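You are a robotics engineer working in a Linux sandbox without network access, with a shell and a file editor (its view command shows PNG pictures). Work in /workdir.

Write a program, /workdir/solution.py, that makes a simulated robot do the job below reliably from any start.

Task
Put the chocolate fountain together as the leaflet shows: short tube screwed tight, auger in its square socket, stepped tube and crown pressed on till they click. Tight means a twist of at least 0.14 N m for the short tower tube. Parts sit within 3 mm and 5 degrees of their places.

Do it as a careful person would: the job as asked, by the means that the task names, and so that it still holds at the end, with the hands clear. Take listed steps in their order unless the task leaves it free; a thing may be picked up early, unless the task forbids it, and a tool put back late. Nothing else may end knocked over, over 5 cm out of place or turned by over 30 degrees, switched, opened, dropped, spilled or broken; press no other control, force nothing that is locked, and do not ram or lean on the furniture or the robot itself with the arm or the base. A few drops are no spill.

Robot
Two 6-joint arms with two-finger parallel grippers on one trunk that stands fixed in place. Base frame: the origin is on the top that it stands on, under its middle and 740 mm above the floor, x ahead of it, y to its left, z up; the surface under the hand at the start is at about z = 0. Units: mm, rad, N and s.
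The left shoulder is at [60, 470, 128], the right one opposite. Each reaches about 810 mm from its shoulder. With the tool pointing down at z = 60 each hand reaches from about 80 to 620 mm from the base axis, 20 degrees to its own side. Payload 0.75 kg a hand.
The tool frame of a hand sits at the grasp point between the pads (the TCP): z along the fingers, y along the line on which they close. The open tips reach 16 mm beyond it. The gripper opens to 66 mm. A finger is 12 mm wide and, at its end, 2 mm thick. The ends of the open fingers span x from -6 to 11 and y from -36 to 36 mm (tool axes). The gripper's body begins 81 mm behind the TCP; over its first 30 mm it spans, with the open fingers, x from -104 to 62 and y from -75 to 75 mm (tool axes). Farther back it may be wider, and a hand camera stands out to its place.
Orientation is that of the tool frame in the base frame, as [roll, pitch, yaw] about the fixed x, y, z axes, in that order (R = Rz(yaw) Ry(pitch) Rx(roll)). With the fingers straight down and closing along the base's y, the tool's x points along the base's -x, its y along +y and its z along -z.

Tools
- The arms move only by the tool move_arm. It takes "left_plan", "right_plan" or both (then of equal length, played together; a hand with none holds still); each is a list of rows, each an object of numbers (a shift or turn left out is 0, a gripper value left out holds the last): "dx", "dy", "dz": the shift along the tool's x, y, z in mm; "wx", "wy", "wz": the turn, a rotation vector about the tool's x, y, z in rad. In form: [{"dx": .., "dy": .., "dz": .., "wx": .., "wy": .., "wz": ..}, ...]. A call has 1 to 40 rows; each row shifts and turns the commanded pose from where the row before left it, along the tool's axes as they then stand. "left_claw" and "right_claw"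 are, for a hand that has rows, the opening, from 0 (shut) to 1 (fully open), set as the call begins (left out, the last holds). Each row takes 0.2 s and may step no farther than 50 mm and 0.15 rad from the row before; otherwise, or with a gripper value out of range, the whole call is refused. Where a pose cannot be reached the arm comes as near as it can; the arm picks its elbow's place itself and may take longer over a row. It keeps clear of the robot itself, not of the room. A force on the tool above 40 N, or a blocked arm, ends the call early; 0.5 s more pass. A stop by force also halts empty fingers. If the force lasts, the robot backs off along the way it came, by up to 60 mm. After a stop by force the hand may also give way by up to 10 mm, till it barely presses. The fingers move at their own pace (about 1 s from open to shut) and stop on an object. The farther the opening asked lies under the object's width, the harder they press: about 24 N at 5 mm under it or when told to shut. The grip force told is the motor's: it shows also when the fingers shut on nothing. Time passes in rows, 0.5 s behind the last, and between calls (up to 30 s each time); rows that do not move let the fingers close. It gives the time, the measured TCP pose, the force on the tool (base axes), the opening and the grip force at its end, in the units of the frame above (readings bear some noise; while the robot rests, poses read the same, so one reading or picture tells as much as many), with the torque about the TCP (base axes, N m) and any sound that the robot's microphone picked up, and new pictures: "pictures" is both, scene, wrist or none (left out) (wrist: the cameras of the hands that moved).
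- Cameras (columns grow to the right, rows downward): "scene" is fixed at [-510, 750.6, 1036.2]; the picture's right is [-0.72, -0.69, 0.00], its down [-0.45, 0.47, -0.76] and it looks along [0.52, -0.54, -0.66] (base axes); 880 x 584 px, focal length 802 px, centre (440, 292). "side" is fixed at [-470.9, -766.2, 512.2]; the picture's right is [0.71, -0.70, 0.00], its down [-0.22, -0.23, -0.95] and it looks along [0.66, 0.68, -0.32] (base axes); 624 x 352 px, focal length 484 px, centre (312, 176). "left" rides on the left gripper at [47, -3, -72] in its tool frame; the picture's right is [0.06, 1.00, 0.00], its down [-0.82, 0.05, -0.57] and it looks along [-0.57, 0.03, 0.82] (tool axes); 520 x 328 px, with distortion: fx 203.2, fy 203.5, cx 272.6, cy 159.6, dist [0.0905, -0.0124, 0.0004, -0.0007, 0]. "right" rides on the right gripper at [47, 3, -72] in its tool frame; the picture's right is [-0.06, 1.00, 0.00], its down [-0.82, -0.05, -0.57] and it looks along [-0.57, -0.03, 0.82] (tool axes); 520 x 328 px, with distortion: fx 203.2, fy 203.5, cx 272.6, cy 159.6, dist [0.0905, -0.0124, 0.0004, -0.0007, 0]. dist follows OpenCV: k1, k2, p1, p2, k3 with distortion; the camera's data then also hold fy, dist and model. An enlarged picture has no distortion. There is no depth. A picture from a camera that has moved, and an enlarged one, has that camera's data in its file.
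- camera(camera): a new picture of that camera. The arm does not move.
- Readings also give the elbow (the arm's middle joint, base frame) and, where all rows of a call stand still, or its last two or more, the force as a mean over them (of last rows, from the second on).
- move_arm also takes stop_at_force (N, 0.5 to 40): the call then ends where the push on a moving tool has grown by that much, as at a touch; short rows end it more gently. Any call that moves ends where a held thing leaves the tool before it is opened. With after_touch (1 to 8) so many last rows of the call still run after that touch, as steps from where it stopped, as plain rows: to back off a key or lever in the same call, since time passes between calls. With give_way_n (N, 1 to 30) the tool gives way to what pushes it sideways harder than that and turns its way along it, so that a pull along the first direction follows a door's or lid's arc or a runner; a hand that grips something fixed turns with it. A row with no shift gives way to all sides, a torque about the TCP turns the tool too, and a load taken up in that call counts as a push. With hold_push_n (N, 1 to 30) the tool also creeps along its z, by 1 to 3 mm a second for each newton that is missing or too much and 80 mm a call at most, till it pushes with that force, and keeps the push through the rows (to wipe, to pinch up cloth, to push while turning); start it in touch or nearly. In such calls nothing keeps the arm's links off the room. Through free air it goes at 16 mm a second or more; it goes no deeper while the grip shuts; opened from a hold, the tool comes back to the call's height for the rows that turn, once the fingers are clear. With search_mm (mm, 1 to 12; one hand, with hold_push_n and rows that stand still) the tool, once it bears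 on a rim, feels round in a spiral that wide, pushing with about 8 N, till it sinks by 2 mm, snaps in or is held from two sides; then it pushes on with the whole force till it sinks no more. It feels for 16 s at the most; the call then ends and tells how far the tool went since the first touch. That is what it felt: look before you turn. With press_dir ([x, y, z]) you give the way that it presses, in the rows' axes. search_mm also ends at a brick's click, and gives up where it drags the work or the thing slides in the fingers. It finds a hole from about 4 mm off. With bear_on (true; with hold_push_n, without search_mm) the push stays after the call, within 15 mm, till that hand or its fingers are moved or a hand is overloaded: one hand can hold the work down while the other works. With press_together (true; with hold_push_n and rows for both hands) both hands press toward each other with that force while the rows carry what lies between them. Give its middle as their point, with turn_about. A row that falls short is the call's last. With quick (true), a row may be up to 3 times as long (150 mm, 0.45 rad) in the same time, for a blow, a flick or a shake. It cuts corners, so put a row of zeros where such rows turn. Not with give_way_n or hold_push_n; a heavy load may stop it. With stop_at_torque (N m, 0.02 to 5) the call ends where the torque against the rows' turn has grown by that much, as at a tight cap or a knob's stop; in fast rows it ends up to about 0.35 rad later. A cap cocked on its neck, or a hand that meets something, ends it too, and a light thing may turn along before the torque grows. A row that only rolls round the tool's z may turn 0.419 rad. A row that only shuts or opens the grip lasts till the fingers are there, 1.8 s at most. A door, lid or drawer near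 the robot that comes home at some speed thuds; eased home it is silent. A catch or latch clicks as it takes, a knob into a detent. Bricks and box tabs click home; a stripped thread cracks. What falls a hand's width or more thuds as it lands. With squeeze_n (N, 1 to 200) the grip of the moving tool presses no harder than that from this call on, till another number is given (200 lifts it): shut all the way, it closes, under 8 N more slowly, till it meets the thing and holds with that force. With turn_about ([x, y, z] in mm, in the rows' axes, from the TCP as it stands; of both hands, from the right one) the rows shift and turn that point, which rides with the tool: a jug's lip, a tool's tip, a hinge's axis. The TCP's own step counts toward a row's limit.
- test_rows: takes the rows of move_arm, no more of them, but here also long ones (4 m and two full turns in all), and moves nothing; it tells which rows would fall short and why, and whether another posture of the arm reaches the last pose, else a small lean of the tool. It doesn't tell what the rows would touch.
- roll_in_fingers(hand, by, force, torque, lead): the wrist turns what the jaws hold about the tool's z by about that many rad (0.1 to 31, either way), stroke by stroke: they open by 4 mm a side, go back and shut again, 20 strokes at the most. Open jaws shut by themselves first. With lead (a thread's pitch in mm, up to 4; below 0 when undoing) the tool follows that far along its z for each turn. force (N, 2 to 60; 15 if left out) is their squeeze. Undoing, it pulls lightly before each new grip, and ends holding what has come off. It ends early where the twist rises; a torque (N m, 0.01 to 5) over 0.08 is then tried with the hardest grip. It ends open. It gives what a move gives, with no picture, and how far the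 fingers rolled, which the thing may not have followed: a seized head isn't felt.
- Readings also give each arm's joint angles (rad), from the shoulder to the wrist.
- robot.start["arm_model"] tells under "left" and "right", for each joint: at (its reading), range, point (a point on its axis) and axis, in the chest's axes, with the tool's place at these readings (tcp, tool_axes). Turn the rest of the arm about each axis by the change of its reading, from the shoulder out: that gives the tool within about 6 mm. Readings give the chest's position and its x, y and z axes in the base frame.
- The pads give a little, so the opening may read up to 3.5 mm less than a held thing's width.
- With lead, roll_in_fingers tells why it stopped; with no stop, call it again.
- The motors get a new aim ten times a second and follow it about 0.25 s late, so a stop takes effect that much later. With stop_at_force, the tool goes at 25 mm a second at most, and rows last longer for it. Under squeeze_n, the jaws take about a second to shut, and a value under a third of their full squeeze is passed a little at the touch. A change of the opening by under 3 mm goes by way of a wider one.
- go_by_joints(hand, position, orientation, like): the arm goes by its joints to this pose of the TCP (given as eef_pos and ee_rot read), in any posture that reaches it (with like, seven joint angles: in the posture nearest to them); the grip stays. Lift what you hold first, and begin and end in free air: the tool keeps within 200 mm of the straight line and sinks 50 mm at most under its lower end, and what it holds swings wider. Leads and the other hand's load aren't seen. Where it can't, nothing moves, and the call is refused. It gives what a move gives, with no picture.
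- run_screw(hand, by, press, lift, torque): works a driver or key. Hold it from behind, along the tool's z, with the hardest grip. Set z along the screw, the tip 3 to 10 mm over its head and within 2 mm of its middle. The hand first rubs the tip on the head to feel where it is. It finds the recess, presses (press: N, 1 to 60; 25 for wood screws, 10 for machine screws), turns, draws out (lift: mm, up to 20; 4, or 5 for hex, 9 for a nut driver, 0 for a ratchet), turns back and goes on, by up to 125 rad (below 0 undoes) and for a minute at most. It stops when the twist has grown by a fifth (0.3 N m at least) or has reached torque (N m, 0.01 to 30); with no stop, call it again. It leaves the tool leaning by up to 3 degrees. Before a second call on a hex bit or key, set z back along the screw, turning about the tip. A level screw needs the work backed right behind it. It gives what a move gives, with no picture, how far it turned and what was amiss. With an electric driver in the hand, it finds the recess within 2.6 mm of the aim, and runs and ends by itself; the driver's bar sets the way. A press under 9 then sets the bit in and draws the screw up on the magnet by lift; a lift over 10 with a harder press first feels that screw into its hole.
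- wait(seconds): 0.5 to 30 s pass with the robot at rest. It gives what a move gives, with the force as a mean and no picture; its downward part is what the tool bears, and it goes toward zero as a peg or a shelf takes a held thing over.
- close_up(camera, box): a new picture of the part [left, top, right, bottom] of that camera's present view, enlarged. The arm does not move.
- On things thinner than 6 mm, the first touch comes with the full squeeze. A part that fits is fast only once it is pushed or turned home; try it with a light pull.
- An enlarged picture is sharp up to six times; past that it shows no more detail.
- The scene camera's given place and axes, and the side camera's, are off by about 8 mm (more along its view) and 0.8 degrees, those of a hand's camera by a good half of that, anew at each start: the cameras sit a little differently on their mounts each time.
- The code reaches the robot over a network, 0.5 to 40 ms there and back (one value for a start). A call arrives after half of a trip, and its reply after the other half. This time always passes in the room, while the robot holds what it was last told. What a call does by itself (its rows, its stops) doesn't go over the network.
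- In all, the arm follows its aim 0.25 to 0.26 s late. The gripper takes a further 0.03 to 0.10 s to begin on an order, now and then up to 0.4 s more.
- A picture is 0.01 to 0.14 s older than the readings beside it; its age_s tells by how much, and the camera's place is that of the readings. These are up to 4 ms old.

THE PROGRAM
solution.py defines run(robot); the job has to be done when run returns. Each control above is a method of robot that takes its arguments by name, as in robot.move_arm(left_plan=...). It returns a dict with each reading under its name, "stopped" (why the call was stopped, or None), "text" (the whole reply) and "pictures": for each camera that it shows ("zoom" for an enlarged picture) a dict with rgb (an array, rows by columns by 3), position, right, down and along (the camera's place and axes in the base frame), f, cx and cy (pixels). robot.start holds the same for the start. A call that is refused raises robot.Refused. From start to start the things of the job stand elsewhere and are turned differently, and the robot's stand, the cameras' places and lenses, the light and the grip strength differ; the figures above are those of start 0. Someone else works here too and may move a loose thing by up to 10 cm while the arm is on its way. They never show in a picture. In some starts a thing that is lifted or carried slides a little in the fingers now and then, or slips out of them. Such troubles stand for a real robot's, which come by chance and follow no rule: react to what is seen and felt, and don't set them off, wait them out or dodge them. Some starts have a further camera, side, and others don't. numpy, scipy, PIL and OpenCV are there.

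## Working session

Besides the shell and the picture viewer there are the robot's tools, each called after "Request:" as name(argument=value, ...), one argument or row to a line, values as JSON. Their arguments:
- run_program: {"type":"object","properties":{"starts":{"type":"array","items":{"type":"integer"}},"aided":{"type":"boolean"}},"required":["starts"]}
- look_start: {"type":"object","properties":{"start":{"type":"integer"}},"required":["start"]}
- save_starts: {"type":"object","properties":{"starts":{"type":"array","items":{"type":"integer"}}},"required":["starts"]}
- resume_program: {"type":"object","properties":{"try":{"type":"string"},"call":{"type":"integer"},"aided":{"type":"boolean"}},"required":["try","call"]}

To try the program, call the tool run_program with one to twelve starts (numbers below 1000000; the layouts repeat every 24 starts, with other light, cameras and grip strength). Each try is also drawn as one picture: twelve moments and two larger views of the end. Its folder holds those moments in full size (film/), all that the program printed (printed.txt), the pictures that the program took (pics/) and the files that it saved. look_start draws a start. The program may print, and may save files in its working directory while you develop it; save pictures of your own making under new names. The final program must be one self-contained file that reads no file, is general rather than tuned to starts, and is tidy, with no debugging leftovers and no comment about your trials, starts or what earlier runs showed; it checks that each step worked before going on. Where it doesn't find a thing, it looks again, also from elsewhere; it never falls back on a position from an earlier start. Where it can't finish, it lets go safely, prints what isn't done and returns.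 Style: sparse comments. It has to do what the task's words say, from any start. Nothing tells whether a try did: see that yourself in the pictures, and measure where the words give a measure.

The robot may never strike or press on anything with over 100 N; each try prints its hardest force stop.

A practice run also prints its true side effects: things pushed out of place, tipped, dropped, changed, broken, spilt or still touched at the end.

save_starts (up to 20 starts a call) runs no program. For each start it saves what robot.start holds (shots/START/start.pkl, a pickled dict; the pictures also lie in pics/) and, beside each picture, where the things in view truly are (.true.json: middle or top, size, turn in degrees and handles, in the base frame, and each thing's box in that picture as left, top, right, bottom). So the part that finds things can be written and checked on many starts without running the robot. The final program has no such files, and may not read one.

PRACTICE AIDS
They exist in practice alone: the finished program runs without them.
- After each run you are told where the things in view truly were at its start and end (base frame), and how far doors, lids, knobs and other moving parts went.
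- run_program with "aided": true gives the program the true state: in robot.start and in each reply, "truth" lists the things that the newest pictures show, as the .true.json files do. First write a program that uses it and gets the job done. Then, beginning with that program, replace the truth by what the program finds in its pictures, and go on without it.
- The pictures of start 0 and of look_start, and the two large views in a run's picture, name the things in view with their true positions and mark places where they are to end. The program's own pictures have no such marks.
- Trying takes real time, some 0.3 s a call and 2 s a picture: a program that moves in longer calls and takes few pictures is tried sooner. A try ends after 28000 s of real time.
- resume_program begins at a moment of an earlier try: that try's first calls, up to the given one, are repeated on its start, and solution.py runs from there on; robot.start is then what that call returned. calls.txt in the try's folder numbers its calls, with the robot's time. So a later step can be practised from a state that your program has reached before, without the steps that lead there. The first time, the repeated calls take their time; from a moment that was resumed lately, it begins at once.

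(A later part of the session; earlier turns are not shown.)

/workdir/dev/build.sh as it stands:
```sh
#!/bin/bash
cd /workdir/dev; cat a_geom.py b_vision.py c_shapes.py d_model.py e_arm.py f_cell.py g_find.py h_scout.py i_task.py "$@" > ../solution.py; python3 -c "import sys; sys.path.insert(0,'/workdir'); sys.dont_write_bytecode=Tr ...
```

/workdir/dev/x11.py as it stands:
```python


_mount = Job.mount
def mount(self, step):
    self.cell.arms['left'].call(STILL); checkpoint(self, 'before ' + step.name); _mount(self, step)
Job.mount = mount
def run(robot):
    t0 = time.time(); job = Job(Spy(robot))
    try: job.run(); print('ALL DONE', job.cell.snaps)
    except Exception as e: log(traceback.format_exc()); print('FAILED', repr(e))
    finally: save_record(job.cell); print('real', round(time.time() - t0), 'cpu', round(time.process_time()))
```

```bash
cd /workdir/dev; cat f_cell.py g_find.py h_scout.py
```

```text
# ---------------------------------------------------------------- the work cell: seeing, and moving clear of things

class Cell:
    def __init__(self, robot):
        self.robot, self.model, self.parts, self.snaps = robot, Model(robot.start), {}, 0
        self.lenses = {name: Picture(d) for name, d in robot.start['pictures'].items()}
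        self.fixed = [name for name in self.lenses if name not in HANDS]
        self.arms = {hand: Arm(self, hand) for hand in HANDS}
        for arm in self.arms.values():
            arm.read(robot.start)
        self.fixtures = [(MAST_FOOT, np.zeros(3), EYE), (MAST, *along(np.zeros(3), np.array([-.42, 0, 1])))]
        self.fixtures += [(ARM_FOOT, arm.chain.shoulder * [1, 1, 0], EYE) for arm in self.arms.values()]

    def call(self, name, **options):
        reply = getattr(self.robot, name)(**options)
        heard = str(reply.get('heard'))
        self.snaps += heard.count('snap') - heard.count('pop')
        for hand, arm in self.arms.items():
            if hand + '_eef_pos' in reply:
                arm.read(reply)
        return reply

    def stops(self):
        return {hand: arm.stop for hand, arm in self.arms.items()}

    def frame(self, body):
        return self.model.frame(body, self.stops())

    def place(self, name, p, R, sigma, hand=None, parent=None, pivot=0.):
        """Takes the part to be at this pose, give or take sigma. What sits on it goes along."""
        old, body = self.parts.get(name), Body(SHAPES[name], p, R, self.model.unknowns(sigma), hand, parent, pivot)
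        f = self.model.support(body, self.stops())
        body.p, body.R = f.R.T @ (p - f.p), f.R.T @ R
        for other, b in self.parts.items():
            if old and b.parent is old:
                self.parts[other] = Body(b.shape, b.p, b.R, b.index, None, body, b.pivot)
        self.parts[name] = body
        return body

    def renew(self, name, sigma, pivot=0.):
        """Lets the part's pose be unknown again by that much."""
        old, f = self.parts[name], self.frame(self.parts[name])
        return self.place(name, f.p, f.R, sigma, old.hand, old.parent, pivot)

    def solids(self, without=()):
        frames = [(b.shape, self.frame(b)) for b in self.parts.values() if b not in without]
        return self.fixtures + [(shape, f.p, f.R) for shape, f in frames]

    def screens(self, camera, *bodies):
        """All that may hide the bodies, in the camera's axes."""
        c = self.frame(self.model.cameras[camera])
        solids = self.solids(bodies)
        for hand, arm in self.arms.items():
            solids = solids + arm.solids()[:2 if hand == camera else None]
        return [(shape, c.R.T @ (p - c.p), c.R.T @ R) for shape, p, R in solids]

    def sees(self, camera, body, shape=None):
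        """The pixels and Jacobian of the body's edges that the camera should show."""
        f = self.model.relative(camera, body, self.stops())
        return trace(self.lenses[camera], shape or body.shape, f.p, f.R, self.screens(camera, body), 1)[::2]

    def look(self, camera, body, shape=None, yaws=(0,)):
        """Measures the body in a close-up, trying these turns about its axis. False where it does not show."""
        for hand in {camera, body.hand} & set(HANDS):
            self.arms[hand].fix()
        lens, screens, shape = self.lenses[camera], self.screens(camera, body), shape or body.shape
        f = self.model.relative(camera, body, self.stops())
        cov = self.model.covariance(f) + spread(0.3, 0.2 * DEG)
        uv, J = self.sees(camera, body, shape)
        if len(uv) < 25:
            return False
        size = np.array([lens.w, lens.h])
        half = np.maximum(np.ptp(uv, axis=0) / 2 + 2.5 * np.sqrt(((J @ cov) * J).sum(1).max()) + 3, size / 12)
        middle = np.clip((uv.min(0) + uv.max(0)) / 2, size / 12, size - size / 12)
        corners = np.r_[np.maximum(middle - half, 0), np.minimum(middle + half, size)]
        pic = Picture(self.call('close_up', camera=camera, box=corners.round().astype(int).tolist())['pictures']['zoom'])
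        fits = [(fit_shape(pic, shape, f.p, f.R @ turn(UP * yaw), cov, screens), yaw) for yaw in yaws]
        fit, yaw = max(fits, key=lambda pair: pair[0].quality if pair[0] else 0)
        if fit is None or fit.quality < 0.33:
            return False
        body.R = body.R @ turn(UP * yaw)
        self.model.add(camera, body, self.stops(), fit, shape.round)
        return True

    def clearance(self, arm, q, solids, width=None, load=None):
        """The least gap between the solids or the table and the arm, with a load (shape, place, axes) in its tool."""
        own = arm.solids(q, width)
        if load:
            _, p, R = own[2]
            own.append((load[0], p + R @ load[1], R @ load[2]))
        skin = np.vstack([shape.skin @ R.T + p for shape, p, R in own if shape not in (FOREARM, UPPER_ARM)])
        links = np.vstack([p + np.outer(np.linspace(low, shape.height, 8), R[:, 2])
                           for (shape, p, R), low in zip(own[3:5], (0, 150))])
        P, thick = np.vstack([skin, links]), np.r_[np.zeros(len(skin)), np.full(len(links), FOREARM.radius)]
        least = (P[:, 2] - thick).min()
        for shape, p, R in solids:
            local = (P - p) @ R
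            near = (np.hypot(local[:, 0], local[:, 1]) - thick < shape.radius + 60) & (local[:, 2] < shape.height + 90)
            if near.any():
                least = min(least, (shape.distance(local[near]) - thick[near]).min())
        return least

    def other(self, arm):
        return self.arms[HANDS[arm.hand == 'left']]

    def route(self, arm, goal, margins=(20,)):
        """A path by the joints to the posture that keeps clear of everything, or None."""
        solids = self.solids([arm.held]) + self.other(arm).solids()
        load = arm.held and (arm.held.shape, *self.model.local(arm.held))

        def gap(q):
            return self.clearance(arm, q, solids, load=load)

        def raised(q, by):
            return np.clip(q + by * np.array([0, -1, 0, 0, 1, 0]), *(arm.chain.limits.T + [[0.07], [-0.07]]))

        p, R, _ = arm.pose()
        aside = [arm.posture(p + 50 * heading(az), R, arm.q) for az in np.arange(8) * np.pi / 4]
        ways = [[raised(arm.q, a), raised(goal, b)] for a in (0, .15, .35, .6) for b in (0, .15, .35, .6)]
        ways += [[raised(arm.q, a), via, raised(goal, a)] for a in (0, .3) for via in self.vias(arm, goal)]
        ways += [[q, raised(q, a), raised(goal, .15)] for q in aside if q is not None for a in (.35, .6)]
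        ways = sorted(([arm.q, *way, goal] for way in ways), key=lambda way: norm(np.diff(way, axis=0)).sum())
        for margin in margins:
            need = min(margin, gap(arm.q) - 1, gap(goal) - 1)
            for way in ways:
                path = [q for a, b in zip(way, way[1:]) if norm(b - a) > 1e-6 for q in arm.sweep(a, b)] or [goal]
                if all(gap(q) > need for q in path[::-1]):
                    return path
        return None

    def vias(self, arm, goal):
        mid = (arm.q + goal) / 2
        return [np.array([q1, q2, 1.2, mid[3], 1.3, mid[5]]) for q1 in (arm.q[0], mid[0], goal[0]) for q2 in (-.5, -.1)]

    def travel(self, arm, goal, **options):
        path = None if goal is None else self.route(arm, goal, (20, 8))
        if path is None:
            raise Trouble(f'the {arm.hand} arm has no clear way')
        self.follow(arm, path, **options)

    def follow(self, arm, path, **options):
        reply = arm.drive(path, **options)
        if reply['stopped']:
            raise Trouble(f'the {arm.hand} arm was stopped: {reply["stopped"]}')

    def aim(self, arm, eye, target, spin=0.):
        """The posture that puts the hand's camera at eye, with the target in the free part of its picture."""
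        p, R = self.model.local(self.model.cameras[arm.hand])
        sight = R @ unit(np.array([0, -0.2, 1]))
        axes = attitude(arm.chain.bearing(eye), 0, spin)
        axes = turn(swing(axes @ sight, unit(target - eye))) @ axes
        return arm.posture(eye - axes @ p, axes)

    def vantage(self, arm, target, stances, sides=(0, .5, -.5, 1, -1, 1.6, -1.6, 2.3, -2.3), avoid=(), without=()):
        """Takes the hand's camera to the first stance (back, up) and side from which it has the target in view."""
        solids = self.solids() + self.other(arm).solids() + list(avoid)
        for back, up in stances:
            for side in sides:
                az = arm.chain.bearing(target) + side
                eye = target - back * heading(az) + up * UP
                q = self.aim(arm, eye, target, np.clip(wrap(arm.chain.bearing(eye) - az), -2.4, 2.4))
                if q is None or self.clearance(arm, q, solids) < 30:
                    continue
                if any(shape.hides((target - p)[None] @ R, (eye - p) @ R)[0] for shape, p, R in self.solids(without)):
                    continue
                path = self.route(arm, q)
                if path:
                    self.follow(arm, path)
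                    return True
        return False

    def park(self, arm):
        q = arm.posture(arm.chain.shoulder + [220, 0, 250], attitude(0, 0.3))
        if abs(q - arm.q).max() > 0.1:
            self.travel(arm, q)

    def clear(self):
        for arm in sorted(self.arms.values(), key=lambda arm: -arm.pose()[0][2]):
            self.park(arm)


# ---------------------------------------------------------------- searching the table

STEP = 2.5
TABLE = np.stack(np.meshgrid(np.arange(-100, 740, STEP), np.arange(-720, 720, STEP), 0.), -1)[:, :, 0]
# The rings (radius, height) by which each part shows from above.
MARKS = {
    'base': [(104, 104), (97.9, 104)],
    'large tier': [(72, 0), (26, 42), (23, 42)],
    'middle tier': [(58, 0), (23.5, 38), (20.5, 38)],
    'small tier': [(45, 0), (21, 33), (18, 33)],
    'crown': [(27, 33), (25, 33), (14.4, 15)],
    'short tube': [(22, 75), (19, 75), (25, 55), (25, 0)],
    'stepped tube': [(17, 112), (15, 112), (22.5, 38), (20, 75)],
}


class View:
    """A wide picture, and how well it shows each part of the table."""

    def __init__(self, cell, camera, screens=('base',)):
        self.camera, self.body, self.stops = camera, cell.model.cameras[camera], cell.stops()
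        self.pic = Picture(cell.call('camera', camera=camera)['pictures'][camera])
        c, grid = cell.frame(self.body), TABLE[4::8, 4::8]
        P = (grid + 40 * UP - c.p).reshape(-1, 3) @ c.R
        seen = self.pic.shows(self.pic.pixel(P)) & (P[:, 2] > 50)
        for shape, t, R in cell.screens(camera, *(b for name, b in cell.parts.items() if name not in screens)):
            seen[seen] = ~shape.hides((P[seen] - t) @ R, -R.T @ t)
        grain = norm(P) ** 2 / max(c.p[2] - 40, 1) / self.pic.f[0]
        worth = np.float32(seen * np.clip(1.6 - grain / 3.5, 0, 1)).reshape(grid.shape[:2])
        self.worth = cv2.resize(cv2.erode(worth, np.ones((3, 3))), TABLE.shape[1::-1])


class Survey:
    """Wide pictures laid onto level planes, where the outlines of the parts are searched."""

    def __init__(self, model, views):
        self.views = [(view, model.frame(view.body, view.stops)) for view in views]
        self.worth, self.fields = sum(view.worth for view in views) + 0.5, {}

    def field(self, z):
        if z not in self.fields:
            self.fields[z] = np.zeros((2, *TABLE.shape[:2]), np.float32)
            for view, c in self.views:
                uv = view.pic.pixel((TABLE[::4, ::4] + [1.5 * STEP, 1.5 * STEP, z] - c.p) @ c.R)
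                uv = cv2.resize(np.float32(uv), TABLE.shape[1::-1])
                level = cv2.remap(view.pic.smooth, uv, None, cv2.INTER_LINEAR, borderMode=cv2.BORDER_REPLICATE)
                self.fields[z] += np.array(edge_field(level, 0.7)) * view.worth / self.worth
        return self.fields[z]

    def response(self, P, T):
        half, total = int(abs(P[:, :2]).max() / STEP) + 2, 0
        at = np.round(P[:, :2] / STEP).astype(int) + half
        for field, value in zip(self.field(P[0, 2]), (T[:, 1] ** 2 - T[:, 0] ** 2, -2 * T[:, 0] * T[:, 1])):
            stencil = np.zeros((2 * half + 1,) * 2, np.float32)
            np.add.at(stencil, (at[:, 1], at[:, 0]), value / len(P))
            total = total + cv2.filter2D(field, -1, stencil)
        return np.maximum(total, 0.01)

    def candidates(self, name, taken):
        """The likeliest places and turns of the part, away from the circles (middle, radius) that are taken."""
        if name == 'stand':
            yaws, maps = np.arange(12) * 7.5 * DEG, []
            for yaw in yaws:
                c = box((-40, 40), (-40, 40), (21,))[[0, 1, 3, 2, 0]] @ turn(UP * yaw).T
                maps.append(np.min([self.response(*line(a, b, 1)) for a, b in zip(c, c[1:])], 0))
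            score, yaw = np.max(maps, 0), yaws[np.argmax(maps, 0)]
        else:
            score = np.exp(np.mean([np.log(self.response(*ring(r, z, 1))) for r, z in MARKS[name]], 0))
            yaw = 0 * score
        for middle, radius in taken:
            score[norm((TABLE - middle)[..., :2]) < radius] = 0
        i, j = np.nonzero((score == maximum_filter(score, 15)) & (score > 0.08))
        return [(TABLE[i[k], j[k]], turn(UP * yaw[i[k], j[k]])) for k in np.argsort(-score[i, j])]

    def points(self):
        """Places of the details that show in two pictures."""
        sift, found, points = cv2.SIFT_create(600), [], [np.zeros((0, 3))]
        for view, c in self.views:
            keys, looks = sift.detectAndCompute(cv2.cvtColor(view.pic.rgb, cv2.COLOR_RGB2GRAY), None)
            if len(keys) > 1:
                found.append((c.p, view.pic.rays(np.array([k.pt for k in keys])) @ c.R.T, unit(looks)))
        for (p, A, a), (q, B, b) in combinations(found, 2):
            like = a @ b.T
            match = like.argmax(1)
            mutual = (like.argmax(0)[match] == np.arange(len(a))) & (like.max(1) > 0.88)
            A, B = A[mutual], B[match[mutual]]
            N = np.cross(A, B)
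            square = (N * N).sum(1) + 1e-9
            u, v = ((np.cross(q - p, D) * N).sum(1) / square for D in (B, A))
            good = (u > 150) & (v > 150) & ((N @ (q - p)) ** 2 < 6 * square) & (square > 0.02)
            points.append((p + u[:, None] * A)[good])
        return np.vstack(points)

    def leaflet(self):
        """The leaflet's bulk, from the leaning plane on which its print lies; None if there is none."""
        P = self.points()
        P = P[(P[:, 2] > 15) & (P[:, 2] < 270) & (P[:, 0] > 0) & (norm(P) < 1000)]
        if len(P) < 40:
            return None
        a, b, c = P[RNG.integers(len(P), size=(3, 500))]
        N = unit(np.cross(b - a, c - a))
        on = (abs(N @ P.T - (N * a).sum(1)[:, None]) < 8) & (abs(abs(N[:, 2:]) - 0.45) < 0.15)
        P = P[on[on.sum(1).argmax()]]
        group = connected_components(norm(P[:, None] - P) < 60)[1]
        P = P[group == np.bincount(group, minlength=1).argmax()]
        if len(P) < 30:
            return None
        n = np.linalg.svd(P - P.mean(0), full_matrices=False)[2][2]
        back = unit(-np.sign(n[2]) * n * [1, 1, 0])
        R = np.stack([back, np.cross(UP, back), UP], 1)
        x, y, z = (P @ R).T
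        slope, foot = np.polyfit(z, x, 1)
        more = np.clip(440 - np.ptp(y), 20, 80)
        ends = (y.min() - more, y.max() + more)
        return (Block(np.r_[box((foot - 12, foot + 190), ends, (0,)),
                            box((foot + 270 * slope - 5, foot + 200), ends, (270,))]), np.zeros(3), R)


class Scout:
    """Calibrates the arms on the fountain's base, and finds the parts."""
    # The camera's place for each calibrating look: back from the base, aside, height; and the hand's spin.
    STANCES = [(230, 0, 420, 0), (60, 90, 380, -1.3), (220, 120, 400, -2.6), (300, -40, 350, -0.3),
               (90, -100, 400, 1.4), (200, -130, 390, 2.6), (130, 0, 350, 0)]
    LOOSE = ['large tier', 'middle tier', 'small tier', 'stand', 'crown', 'short tube', 'stepped tube']

    def __init__(self, cell):
        self.cell, self.model, self.parts = cell, cell.model, cell.parts

    def start(self):
        cell = self.cell
        for arm in sorted(cell.arms.values(), key=lambda arm: -arm.pose()[0][2]):
            cell.follow(arm, arm.sweep(arm.q, arm.q + [0, -0.25, 0, 0, 0, 0]))
            cell.park(arm)
        self.find_base()
        views = [View(cell, camera) for camera in cell.fixed]
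        for arm in cell.arms.values():
            views += self.calibrate(arm) + self.sweep(arm)
        survey = Survey(self.model, views)
        cell.fixtures += filter(None, [survey.leaflet()])
        for name in self.LOOSE:
            for p, R in survey.candidates(name, self.taken(name))[:1]:
                self.suppose(name, p, R)
        for name in self.LOOSE:
            if name not in self.parts or not self.confirm(name):
                self.find(name, survey)

    def suppose(self, name, p, R, mm=5.):
        self.cell.place(name, p, R, [mm, mm, .2, .002, .002, .2 if name == 'base' else .1])
        if name == 'stand':
            self.cell.place('auger', p + 5 * UP, R, [mm, mm, 1, .02, .02, .1])

    def taken(self, name):
        bodies = [b for other, b in self.parts.items() if other not in (name, 'auger') and not b.hand and not b.parent]
        return [(self.cell.frame(b).p, b.shape.radius + 10) for b in bodies]

    def find_base(self):
        def hand_views():
            for arm in self.cell.arms.values():
                for x, y in ((300, 0), (350, 250), (150, 150)):
                    if self.cell.vantage(arm, np.array([x, y * np.sign(arm.chain.shoulder[1]), 100]), [(230, 320)]):
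                        yield View(self.cell, arm.hand, ())
                self.cell.park(arm)

        for view in chain((View(self.cell, camera, ()) for camera in self.cell.fixed), hand_views()):
            for p, R in Survey(self.model, [view]).candidates('base', [])[:3]:
                self.suppose('base', p, R, 25)
                if self.cell.look(view.camera, self.parts['base']):
                    return self.cell.clear()
        raise Trouble('the base is not to be seen')

    def calibrate(self, arm):
        cell, base, views, seen = self.cell, self.parts['base'], [], 0
        for back, side, z, spin in self.STANCES:
            foot = cell.frame(base).p
            az = arm.chain.bearing(foot)
            eye = foot - back * heading(az) + side * heading(az + np.pi / 2) + z * UP
            q = cell.aim(arm, eye, foot + 100 * UP, spin)
            path = q is not None and cell.route(arm, q)
            if path:
                cell.follow(arm, path)
                seen += cell.look(arm.hand, base)
                views.append(View(cell, arm.hand))
        if seen < 4:
            raise Trouble(f'the {arm.hand} camera does not make out the base')
        cell.look(arm.hand, base, SOCKET, np.arange(4) * np.pi / 8)
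        return views

    def sweep(self, arm):
        """Wide pictures of the arm's side of the table."""
        views, side = [], np.sign(arm.chain.shoulder[1])
        for x, y in ((70, 60), (480, 130), (470, 400), (260, 330), (170, 560)):
            if self.cell.vantage(arm, np.array([x, side * y, 0]), [(150, 400), (90, 400)]):
                views.append(View(self.cell, arm.hand))
        self.cell.park(arm)
        return views

    def watchers(self, target, stances, without=()):
        """Takes one hand after the other to look at the target, and yields it there."""
        for arm in sorted(self.cell.arms.values(), key=lambda arm: norm(target - arm.chain.shoulder)):
            self.cell.park(self.cell.other(arm))
            for sides in (0, .4, -.4, .8, -.8), (1.3, -1.3, 1.8, -1.8, 2.4, -2.4):
                if self.cell.vantage(arm, target, stances, sides, without=without):
                    yield arm

    def confirm(self, name):
        """Looks closely whether the part is where it is thought to be."""
        body = self.parts[name]
        bodies = [body] + [self.parts['auger']] * (name == 'stand')
        target = self.cell.frame(body).at(max(b.shape.height for b in bodies) / 2)
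        for arm in islice(self.watchers(target, [(170, 330 - target[2]), (110, 340 - target[2])], bodies), 2):
            if self.cell.look(arm.hand, body):
                if name != 'stand':
                    return True
                f = self.cell.frame(body)
                auger = self.cell.place('auger', f.at(5), f.R, [1.5, 1.5, 1, .02, .02, .06])
                if self.cell.look(arm.hand, auger, yaws=np.arange(4) * np.pi / 2):
                    return True
        return False

    def find(self, name, survey=None):
        """Searches the part: round where it was last, then all over the table."""
        def surveys():
            yield from filter(None, [survey])
            views = [View(self.cell, camera) for camera in self.cell.fixed]
            if old and not survey:
                near = self.watchers(self.cell.frame(old).p * [1, 1, 0], [(150, 360), (90, 380)], [old])
                views += [View(self.cell, arm.hand) for arm in islice(near, 2)]
                yield Survey(self.model, views)
            for arm in self.cell.arms.values():
                self.cell.park(self.cell.other(arm))
                views += self.sweep(arm)
            yield Survey(self.model, views)

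        old = self.parts.get(name)
        for found in surveys():
            for p, R in found.candidates(name, self.taken(name))[:3]:
                self.suppose(name, p, R)
                if self.confirm(name):
                    return
        raise Trouble(f'the {name} is not to be found')
```

```bash
cd /workdir/dev; cat a_geom.py b_vision.py c_shapes.py
```

```text
"""Assembles the chocolate fountain with two arms.

Every part is recognised and measured by fitting its ring edges to the pictures. All those measurements go into
one least-squares model of the parts, the cameras and the arms' joint errors, which the motions are aimed by.
"""
from collections import namedtuple
from itertools import chain, combinations, islice

import cv2
import numpy as np
from scipy.linalg import cho_factor, cho_solve
from scipy.ndimage import maximum_filter
from scipy.sparse.csgraph import connected_components
from scipy.spatial import ConvexHull
from scipy.spatial.transform import Rotation

UP = np.array([0., 0., 1.])
EYE = np.eye(3)
DOWN = np.diag([-1., 1., -1.])
DEG = np.pi / 180
HANDS = ('left', 'right')
RNG = np.random.default_rng(0)


class Trouble(Exception):
    """A step did not work."""


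class Moved(Trouble):
    """The named part is not where it was."""


class Awry(Trouble):
    """A part has turned too far in the fingers."""


class Askew(Trouble):
    """A part on the tower does not sit right."""


def turn(v):
    return cv2.Rodrigues(np.asarray(v, float))[0]


def rotvec(R):
    return Rotation.from_matrix(R).as_rotvec()


def norm(v):
    return np.linalg.norm(v, axis=-1)


def unit(v):
    return v / (norm(v)[..., None] + 1e-12)


def skew(v):
    return np.array([[0, -v[2], v[1]], [v[2], 0, -v[0]], [-v[1], v[0], 0.]])


def swing(a, b):
    """The shortest turn that takes direction a to direction b."""
    c = np.cross(a, b)
    return unit(c) * np.arctan2(norm(c), a @ b)


def heading(az):
    return np.array([np.cos(az), np.sin(az), 0.])


def attitude(az, pitch, roll=0.):
    """Tool axes, leaning by pitch from straight down toward the heading az."""
    return turn(UP * az) @ turn([0, -pitch, 0]) @ DOWN @ turn(UP * roll)


def wrap(a, period=2 * np.pi):
    return (a + period / 2) % period - period / 2


def spread(mm, rad):
    return np.diag([mm ** 2] * 3 + [rad ** 2] * 3)


# ---------------------------------------------------------------- pictures and edge fitting

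class Picture:
    def __init__(self, data):
        self.rgb = data['rgb']
        self.f = np.array([data['f'], data.get('fy', data['f'])])
        self.c = np.array([data['cx'], data['cy']]) - 0.5
        self.dist = None if data.get('dist') is None else list(data['dist'])
        self.h, self.w = self.rgb.shape[:2]
        self.smooth = cv2.GaussianBlur(self.rgb.astype(np.float32), (0, 0), 0.6)

    def pixel(self, P):
        z = np.maximum(P[..., 2], 1.)
        x, y = P[..., 0] / z, P[..., 1] / z
        if self.dist is not None:
            k1, k2, p1, p2, k3 = self.dist
            r2 = np.minimum(x * x + y * y, 4)
            k = 1 + r2 * (k1 + r2 * (k2 + r2 * k3))
            x, y = x * k + 2 * p1 * x * y + p2 * (r2 + 2 * x * x), y * k + p1 * (r2 + 2 * y * y) + 2 * p2 * x * y
        return np.stack([x, y], -1) * self.f + self.c

    def rays(self, uv):
        K = np.array([[self.f[0], 0, self.c[0]], [0, self.f[1], self.c[1]], [0, 0, 1]])
        xy = cv2.undistortPoints(uv[:, None], K, np.array(self.dist or [0] * 5, float))[:, 0]
        return unit(np.c_[xy, np.ones(len(xy))])

    def shows(self, uv):
        return (uv[..., 0] > 3) & (uv[..., 0] < self.w - 4) & (uv[..., 1] > 3) & (uv[..., 1] < self.h - 4)

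    def crossings(self, uv, n, reach, most):
        """Offsets and strengths of the edges that cross the normals n at uv."""
        off = np.arange(-reach - 1, reach + 1.01, 0.5)
        along, line = np.stack([-n[:, 1], n[:, 0]], 1), 0
        for a in (-1.5, 0, 1.5):
            at = ((uv + a * along)[:, None] + n[:, None] * off[None, :, None]).astype(np.float32)
            line = line + cv2.remap(self.smooth, at[..., 0], at[..., 1], cv2.INTER_CUBIC,
                                    borderMode=cv2.BORDER_REPLICATE) / 3
        g = np.sqrt(((line[:, 2:] - line[:, :-2]) ** 2).mean(2))
        lo, m, hi = g[:, :-2], g[:, 1:-1], g[:, 2:]
        w = np.where((m > lo) & (m >= hi), m * m / (m * m + 16) * (0.6 + 0.4 * m / (m + 20)), 0)
        off = off[2:-2] + 0.5 * np.clip(0.5 * (lo - hi) / np.minimum(lo - 2 * m + hi, -1e-6), -.5, .5)
        best = np.argsort(-w, 1)[:, :most]
        return np.take_along_axis(off, best, 1), np.take_along_axis(w, best, 1)


def edge_field(rgb, blur):
    """Edge direction as a doubled angle, with a strength that saturates."""
    im = cv2.GaussianBlur(rgb.astype(np.float32), (0, 0), blur)
    gx, gy = cv2.Sobel(im, -1, 1, 0) / 8, cv2.Sobel(im, -1, 0, 1) / 8
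    xx, yy, xy = (gx * gx).sum(2), (gy * gy).sum(2), (gx * gy).sum(2)
    m = np.sqrt(xx + yy)
    w = 1 / (m + 12 / blur) / (m + 1e-3)
    return (xx - yy) * w, 2 * xy * w


def trace(pic, shape, t, R, screens, gap):
    """The shape's visible edges at the pose (t, R) in camera axes: pixels, normals and the normals' Jacobian."""
    depth = max((t + R[:, 2] * shape.height / 2)[2], 50.)
    P, T = shape.edges(-R.T @ t, gap * depth / pic.f[0])
    Q = P @ R.T
    seen = pic.shows(pic.pixel(Q + t)) & ((Q + t)[:, 2] > 10)
    for other, t2, R2 in screens:
        if seen.any():
            seen[seen] = ~other.hides((Q[seen] + t - t2) @ R2, -R2.T @ t2)
    Q, T = Q[seen], T[seen] @ R.T
    uv = pic.pixel(Q + t)
    D = np.stack([(pic.pixel(Q + t + 0.01 * e) - uv) / 0.01 for e in EYE], 2)
    d = unit((D * T[:, None]).sum(2))
    n = np.stack([d[:, 1], -d[:, 0]], 1)
    G = (D * n[..., None]).sum(1)
    return uv, n, np.c_[G, np.cross(Q, G)]


def best_shifts(pic, uv, n, reach):
    corner = np.floor(uv.min(0)).astype(int)
    at, score = np.round(uv - corner).astype(int), 0
    for field, value in zip(edge_field(pic.rgb, 2.), (n[:, 0] ** 2 - n[:, 1] ** 2, 2 * n[:, 0] * n[:, 1])):
        stencil = np.zeros(at.max(0)[::-1] + 1, np.float32)
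        np.add.at(stencil, (at[:, 1], at[:, 0]), value / len(uv))
        window = np.pad(field, reach + 1)[corner[1] + 1:, corner[0] + 1:]
        window = window[:stencil.shape[0] + 2 * reach, :stencil.shape[1] + 2 * reach]
        score = score + cv2.matchTemplate(window, stencil, cv2.TM_CCORR)
    i, j = np.nonzero((score == maximum_filter(score, 9)) & (score >= score.max() - 0.3 * abs(score.max())))
    return [np.array([j[k], i[k]]) - reach for k in np.argsort(-score[i, j])[:3]]


def anneal(J, off, w, starts, stiffness, mean, widths):
    """From many starts at once, the pose step that lays the most model edges on picture edges."""
    X, J, off, w = (a.astype(np.float32) for a in (starts, J, off, w))
    JJ = (J[:, :, None] * J[:, None]).reshape(len(J), -1)
    for k, width in enumerate(widths):
        e = off - (X @ J.T)[..., None]
        p = w * np.exp(-0.5 * (e / width) ** 2)
        pull, hold = (p * p * e).sum(2) / ((p * p).sum(2) + 1e-12), 0.5 * p.max(2)
        score = hold.sum(1) - 0.5 * (((X - mean) @ stiffness) * (X - mean)).sum(1)
        H = (hold @ JJ).reshape(-1, 6, 6) / width ** 2 + stiffness
        g = (hold * pull) @ J / width ** 2 + (mean - X) @ stiffness
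        X = (X + np.linalg.solve(H, g[..., None])[..., 0]).astype(np.float32)
        if k % 4 == 3 and len(X) > 8:
            keep = np.argsort(-score)[:len(X) // 2]
            X, score = X[keep], score[keep]
    return X[score.argmax()].astype(float), score.max()


class Fit:
    def __init__(self, t, R, score, uv, J, support):
        self.t, self.R, self.score, self.uv, self.support = t, R, score, uv, support
        self.quality = support.mean()
        self.info = J.T @ (J * support[:, None])


def fit_shape(pic, shape, t0, R0, cov, screens=()):
    """The pose in camera axes at which the shape best matches the picture, near (t0, R0) with covariance cov."""
    uv, n, J = trace(pic, shape, t0, R0, screens, 4)
    if len(uv) < 20:
        return None
    stiffness, guesses, best = np.linalg.inv(cov), [(np.zeros(6), cov)], None
    doubt = np.sqrt(((J @ cov) * J).sum(1).max())
    if doubt > 3:
        slide = np.linalg.pinv(n, rcond=1e-2) @ J
        gain = cov @ slide.T @ np.linalg.inv(slide @ cov @ slide.T + 2 * np.eye(2))
        guesses = [(gain @ d, cov - gain @ slide @ cov) for d in best_shifts(pic, uv, n, int(min(3 * doubt, 150)))]
    rounds = ((7, 96, np.repeat([2.5, 1.6, 1.1, .8], 4)), (5, 48, np.repeat([1.2, .9, .7], 4)),
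              (4, 1, np.repeat([.7, .6], 3)))
    for x, C in guesses:
        for k, (gap, tries, widths) in enumerate(rounds):
            uv, n, J = trace(pic, shape, t0 + x[:3], turn(x[3:]) @ R0, screens, gap)
            if len(uv) < 12:
                break
            reach = (int(np.clip(2.5 * np.sqrt(abs((J @ C) * J).sum(1).max()), 5, 20)), 7, 3)[k]
            off, w = pic.crossings(uv, n, reach, gap)
            if k:
                C = np.linalg.inv(stiffness + J.T @ J / len(J) / 2)
            starts = RNG.multivariate_normal(np.zeros(6), C, tries, method='eigh', check_valid='ignore')
            starts[0] = 0
            step, score = anneal(J, off, w, starts, stiffness, -x, widths)
            x = x + step
        else:
            if best is None or score > best.score:
                support = (w * np.exp(-0.5 * ((off - (J @ step)[:, None]) / 0.6) ** 2)).max(1)
                best = Fit(t0 + x[:3], turn(x[3:]) @ R0, score, uv + n * (J @ step)[:, None], J, support)
    return best


# ---------------------------------------------------------------- shapes

def ring(r, z, gap, phase=0.):
    n = int(np.clip(2 * np.pi * r / gap, 16, 200))
    a = (np.arange(n) + phase) * 2 * np.pi / n
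    return np.stack([r * np.cos(a), r * np.sin(a), z + 0 * a], 1), np.stack([-np.sin(a), np.cos(a), 0 * a], 1)


def line(a, b, gap):
    n = int(np.clip(norm(b - a) / gap, 1, 150))
    return a + np.outer((np.arange(n) + 0.5) / n, b - a), np.tile(unit(b - a), (n, 1))


def box(xs, ys, zs):
    return np.array([(x, y, z) for z in zs for x in xs for y in ys], float)


class Shape:
    round = True

    def edges(self, eye, gap):
        """The edge points that can be seen from eye, and their tangents."""
        P, T = (np.vstack(a) for a in zip((np.zeros((0, 3)),) * 2, *self.curves(eye, gap)))
        seen = ~self.hides(P, eye)
        return P[seen], T[seen]


class Turned(Shape):
    """A solid of revolution: its section as (radius, height), the corners that show as rings, and the faces
    that show as outlines."""

    def __init__(self, section, rings=(), sides=()):
        self.section, self.rings, self.sides = np.array(section, float), rings, sides
        self.radius, self.height = self.section.max(0)
        self.skin = np.vstack([ring(r, z, 12)[0] for r, z in self.section if r > 0])

    def curves(self, eye, gap):
        for i in self.rings:
            yield ring(*self.section[i], gap, 0.37 * i)
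        for i in self.sides:
            a, b = self.section[i], self.section[i + 1]
            dr, dz = unit(b - a)
            c = (dz * a[0] + dr * (eye[2] - a[1])) / (dz * max(np.hypot(*eye[:2]), 1e-6))
            for sign in (-1, 1) if abs(c) < 0.97 else ():
                out = heading(np.arctan2(eye[1], eye[0]) + sign * np.arccos(c))
                yield line((a[0] + 0.02) * out + a[1] * UP, (b[0] + 0.02) * out + b[1] * UP, gap)

    def hides(self, P, eye):
        a, b = self.section, np.roll(self.section, -1, 0)
        far = norm(eye - P)[:, None]
        D = (eye - P) / far
        dr, dz = (b - a).T
        flat = abs(dz) < 1e-3
        dz = np.where(flat, 1e-3, dz)
        r0, r1 = a[:, 0] + dr / dz * (P[:, 2:] - a[:, 1]), dr / dz * D[:, 2:]
        A = (D[:, :2] ** 2).sum(1)[:, None] - r1 ** 2
        B = (P[:, :2] * D[:, :2]).sum(1)[:, None] - r0 * r1
        disc = B * B - A * ((P[:, :2] ** 2).sum(1)[:, None] - r0 ** 2)
        t = (a[:, 1] - P[:, 2:]) / np.where(abs(D[:, 2:]) < 1e-9, 1e-9, D[:, 2:])
        r = np.hypot(P[:, :1] + t * D[:, :1], P[:, 1:2] + t * D[:, 1:2])
        hit = flat & (t > 0.7) & (t < far) & ((r - a[:, 0]) * (r - b[:, 0]) < 0)
        for sign in (-1, 1):
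            t = (sign * np.sqrt(np.maximum(disc, 0)) - B) / np.where(abs(A) < 1e-9, 1e-9, A)
            u = (P[:, 2:] + t * D[:, 2:] - a[:, 1]) / dz
            hit |= ~flat & (disc > 0) & (t > 0.7) & (t < far) & (u >= 0) & (u <= 1)
        return hit.any(1)

    def distance(self, P):
        """How far the points are outside the shape; below zero inside it."""
        a, d = self.section, np.roll(self.section, -1, 0) - self.section
        e = np.stack([np.hypot(P[:, 0], P[:, 1]), P[:, 2]], 1)[:, None] - a
        gap = norm(e - d * np.clip((e * d).sum(2) / (d * d).sum(1), 0, 1)[..., None]).min(1)
        u = e[..., 1] / np.where(d[:, 1], d[:, 1], 1e-9)
        return np.where(((u >= 0) & (u < 1) & (u * d[:, 0] > e[..., 0])).sum(1) % 2, -gap, gap)


def rod(radius, low, high, rings=(), sides=()):
    return Turned([(0, low), (radius, low), (radius, high), (0, high)], rings, sides)


class Block(Shape):
    """The convex hull of some corners."""
    round = False

    def __init__(self, corners):
        hull = ConvexHull(corners)
        self.planes = np.unique(hull.equations.round(6), axis=0)
        self.radius, self.height = np.hypot(*corners[:, :2].T).max(), corners[:, 2].max()
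        on = abs(corners @ self.planes[:, :3].T + self.planes[:, 3]) < 1e-3
        self.lines = [(corners[i], corners[j]) for i in hull.vertices for j in hull.vertices
                      if i < j and (on[i] & on[j]).sum() > 1]
        self.skin = np.vstack([corners] + [line(a, b, 12)[0] for a, b in self.lines])

    def curves(self, eye, gap):
        return [line(a, b, gap) for a, b in self.lines]

    def hides(self, P, eye):
        far = norm(eye - P)[:, None]
        rate = (eye - P) / far @ self.planes[:, :3].T
        t = -(P @ self.planes[:, :3].T + self.planes[:, 3] + 0.01) / np.where(abs(rate) < 1e-9, 1e-9, rate)
        return np.where(rate < 0, t, 0.7).max(1, initial=0.7) < np.where(rate < 0, far, np.minimum(t, far)).min(1)

    def distance(self, P):
        return (P @ self.planes[:, :3].T + self.planes[:, 3]).max(1)


class Group(Shape):
    """Shapes that share one frame."""

    def __init__(self, *members):
        self.members, self.round = members, all(m.round for m in members)
        self.radius, self.height = max(m.radius for m in members), max(m.height for m in members)
        self.skin = np.vstack([m.skin for m in members])

    def curves(self, eye, gap):
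        return [c for m in self.members for c in m.curves(eye, gap)]

    def hides(self, P, eye):
        return np.any([m.hides(P, eye) for m in self.members], 0)

    def distance(self, P):
        return np.min([m.distance(P) for m in self.members], 0)


class Flights(Turned):
    """The auger's screw: seven turns, of which the ends run out into the shaft."""
    round = False

    def __init__(self):
        super().__init__([(0, 22), (13, 22), (13, 163), (0, 163)])

    def curves(self, eye, gap):
        a = np.arange(2.5, 14 * np.pi - 2.5, gap / 13)
        for face in (-1, 1):
            yield (np.stack([13 * np.cos(a), 13 * np.sin(a), 22.5 + face + a * 10 / np.pi], 1),
                   unit(np.stack([-13 * np.sin(a), 13 * np.cos(a), 10 / np.pi + 0 * a], 1)))

    def hides(self, P, eye):
        D = unit(eye - P)
        A, B = (D[:, :2] ** 2).sum(1) + 1e-9, (P[:, :2] * D[:, :2]).sum(1)
        half = np.sqrt(np.maximum(B * B - A * ((P[:, :2] ** 2).sum(1) - 169), 0))
        near, far = np.maximum((-B - half) / A, 0), np.clip((-B + half) / A, 0, norm(eye - P))
        Q = P[:, None] + np.linspace(near, far, 7).T[..., None] * D[:, None]
        lap = np.floor((Q[..., 2] - 22.5) / 20 - np.unwrap(np.arctan2(Q[..., 1], Q[..., 0])) / 2 / np.pi)
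        return ((lap[:, 1:] != lap[:, :-1]) & (Q[:, 1:, 2] > 24) & (Q[:, 1:, 2] < 161)).any(1) & (far > near)


class Socket(Turned):
    """The boss of the base, with the square mouth in its top."""
    round = False

    def __init__(self):
        super().__init__([(0, 78), (19.5, 78), (19.5, 91.7), (17.9, 94), (0, 94)], rings=(3,))

    def curves(self, eye, gap):
        c = box((-5.4, 5.4), (-5.4, 5.4), (94,))[[0, 1, 3, 2, 0]]
        return [*super().curves(eye, 2 * gap), *(line(a, b, gap / 2) for a, b in zip(c, c[1:]))]


def tier(rim, collar, neck):
    dome = [(collar + (rim - collar) * u, neck * (1 - u * u)) for u in (1, .75, .4, 0)]
    return Turned(dome + [(collar, neck + 14), (collar - 3, neck + 14), (collar - 3, neck - 1.2)]
                  + [(r - 1.5, max(z - 1.2, 0)) for r, z in dome[2::-1]], rings=(0, 3, 4, 5, 6))


SHAPES = {
    'base': Turned([(0, 0), (70, 5), (70, 72), (90, 80), (104, 104), (97.9, 104), (86, 82.7), (75, 78), (19.5, 78),
                    (19.5, 91.7), (17.9, 94), (0, 94)], rings=(4, 5, 6)),
    'large tier': tier(72, 26, 28),
    'middle tier': tier(58, 23.5, 24),
    'small tier': tier(45, 21, 20),
    'crown': Turned([(21, 0), (21, 16), (27, 22), (27, 32), (25, 32), (25, 22.7), (14.4, 15), (18, 14), (18, 0)],
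                    rings=(0, 3, 4, 5, 6)),
    'short tube': Turned([(25, 0), (25, 55), (22.5, 55), (22.5, 74), (21.5, 75), (19.65, 75), (18.7, 74),
                          (18.7, 62.5), (15.3, 62.5), (15.3, 0)], rings=range(1, 9)),
    'stepped tube': Turned([(18, 0), (18, 12), (22.5, 12), (22.5, 36), (20, 36), (20, 74), (17.5, 74), (17.5, 111),
                            (16.7, 112), (15.2, 112), (15.2, 0)], rings=(2, 3, 4, 5, 6, 8, 9)),
    'stand': Block(box((-40, 40), (-40, 40), (0, 21))),
    'auger': Group(Turned([(0, 16), (5.75, 16), (5.75, 189.5), (4.6, 191), (0, 191)], rings=(3,), sides=(1,)),
                   Flights(), Block(box((-5, 5), (-5, 5), (0, 16)))),
}

SOCKET = Socket()

# The robot's own bulk; the gripper and its shut fingers are in tool axes.
GRIPPER = Group(Block(box((-25, 25), (-60, 60), (-81, -112))), Block(box((-25, 25), (-35, 35), (-112, -200))),
                Block(box((25, 62), (-22, 22), (-76, -100))), Block(box((-104, -25), (-24, 24), (-81, -140))))
FINGERS = [Block(np.r_[box((-2.5, 8), (0, 2.5 * s), (16.3,)), box((-25, 31), (0, 24 * s), (-52,)),
                       box((-18, 24), (0, 26 * s), (-81,))]) for s in (1, -1)]
UPPER_ARM, FOREARM = rod(30, 0, 306), rod(32, 0, 300)
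ARM_FOOT = Turned([(0, 0), (115, 0), (115, 22), (75, 22), (75, 80), (50, 80), (50, 150), (0, 150)])
MAST_FOOT, MAST = rod(47, 0, 85), rod(30, 40, 800)
```

```bash
cd /workdir/dev; ./build.sh dbg.py x11.py
```

```text
(no output)
```

Request:
run_program(
  starts=[0,2],
  aided=true,
)

```text
start 0: the program ran to its end; ended at 294 s after 180 calls; force stops 0; side effects: cf auger is still touched; picture: runs/020_start0/film.png
truly, at the start (base frame, mm): fountain auger middle [132.0, -268.0, 101.0], turned -108.0 degrees; large fountain tier middle [355.0, 213.0, 21.0], turned 3.0 degrees; middle fountain tier middle [275.0, -200.0, 19.0], turned -163.0 degrees; small fountain tier middle [431.0, -436.0, 17.0], turned 7.0 degrees; short tower tube middle [445.0, -221.0, 38.0], turned 94.0 degrees; stepped tower tube middle [112.0, -58.0, 56.0], turned -27.0 degrees; fountain crown middle [95.0, 254.0, 16.0], turned 42.0 degrees; fountain base middle [300.0, 0.0, 52.0], turned -90.0 degrees; fountain leaflet middle [562.0, 207.0, 133.0], turned -92.0 degrees; auger stand middle [132.0, -268.0, 11.0], turned -108.0 degrees
truly, at the end (base frame, mm): fountain auger middle [262.0, -467.0, 289.0], turned -152.0 degrees; large fountain tier middle [355.0, 213.0, 21.0], turned 3.0 degrees; middle fountain tier middle [275.0, -200.0, 19.0], turned -163.0 degrees; small fountain tier middle [431.0, -436.0, 17.0], turned 7.0 degrees; short tower tube middle [300.0, 0.0, 116.0], turned -74.0 degrees; stepped tower tube middle [112.0, -58.0, 56.0], turned -27.0 degrees; fountain crown middle [95.0, 254.0, 16.0], turned 42.0 degrees; auger stand middle [132.0, -270.0, 11.0], turned -109.0 degrees
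auger Trouble('the socket does not show')
auger Trouble('the socket does not show')
auger Trouble('the socket does not show')
auger Trouble('the socket does not show')
auger Trouble('the socket does not show')
auger Trouble('the socket does not show')
FAILED Trouble('the auger is not in its place')
real 389 cpu 54

start 2: the program ran to its end; ended at 300 s after 182 calls; force stops 0; side effects: cf auger is still touched; picture: runs/020_start2/film.png
truly, at the start (base frame, mm): fountain auger middle [159.0, -254.0, 101.0], turned -76.0 degrees; large fountain tier middle [294.0, 195.0, 21.0], turned 56.0 degrees; middle fountain tier middle [500.0, -281.0, 19.0], turned 178.0 degrees; small fountain tier middle [334.0, -500.0, 17.0], turned 163.0 degrees; short tower tube middle [143.0, -31.0, 38.0], turned -34.0 degrees; stepped tower tube middle [118.0, 111.0, 56.0], turned 144.0 degrees; fountain crown middle [328.0, 345.0, 16.0], turned 83.0 degrees; fountain base middle [300.0, -50.0, 52.0], turned -90.0 degrees; auger stand middle [159.0, -254.0, 11.0], turned -76.0 degrees; fountain leaflet middle [596.0, 291.0, 133.0], turned -92.0 degrees
truly, at the end (base frame, mm): fountain auger middle [270.0, -470.0, 285.0], turned -150.0 degrees; large fountain tier middle [294.0, 195.0, 21.0], turned 56.0 degrees; middle fountain tier middle [500.0, -281.0, 19.0], turned 178.0 degrees; small fountain tier middle [334.0, -500.0, 17.0], turned 163.0 degrees; short tower tube middle [300.0, -50.0, 116.0], turned 162.0 degrees; stepped tower tube middle [118.0, 111.0, 56.0], turned 144.0 degrees; fountain crown middle [328.0, 345.0, 16.0], turned 83.0 degrees; auger stand middle [159.0, -254.0, 11.0], turned -76.0 degrees
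auger Trouble('the socket does not show')
auger Trouble('the socket does not show')
auger Trouble('the socket does not show')
auger Trouble('the socket does not show')
auger Trouble('the socket does not show')
auger Trouble('the socket does not show')
FAILED Trouble('the auger is not in its place')
real 389 cpu 55
```

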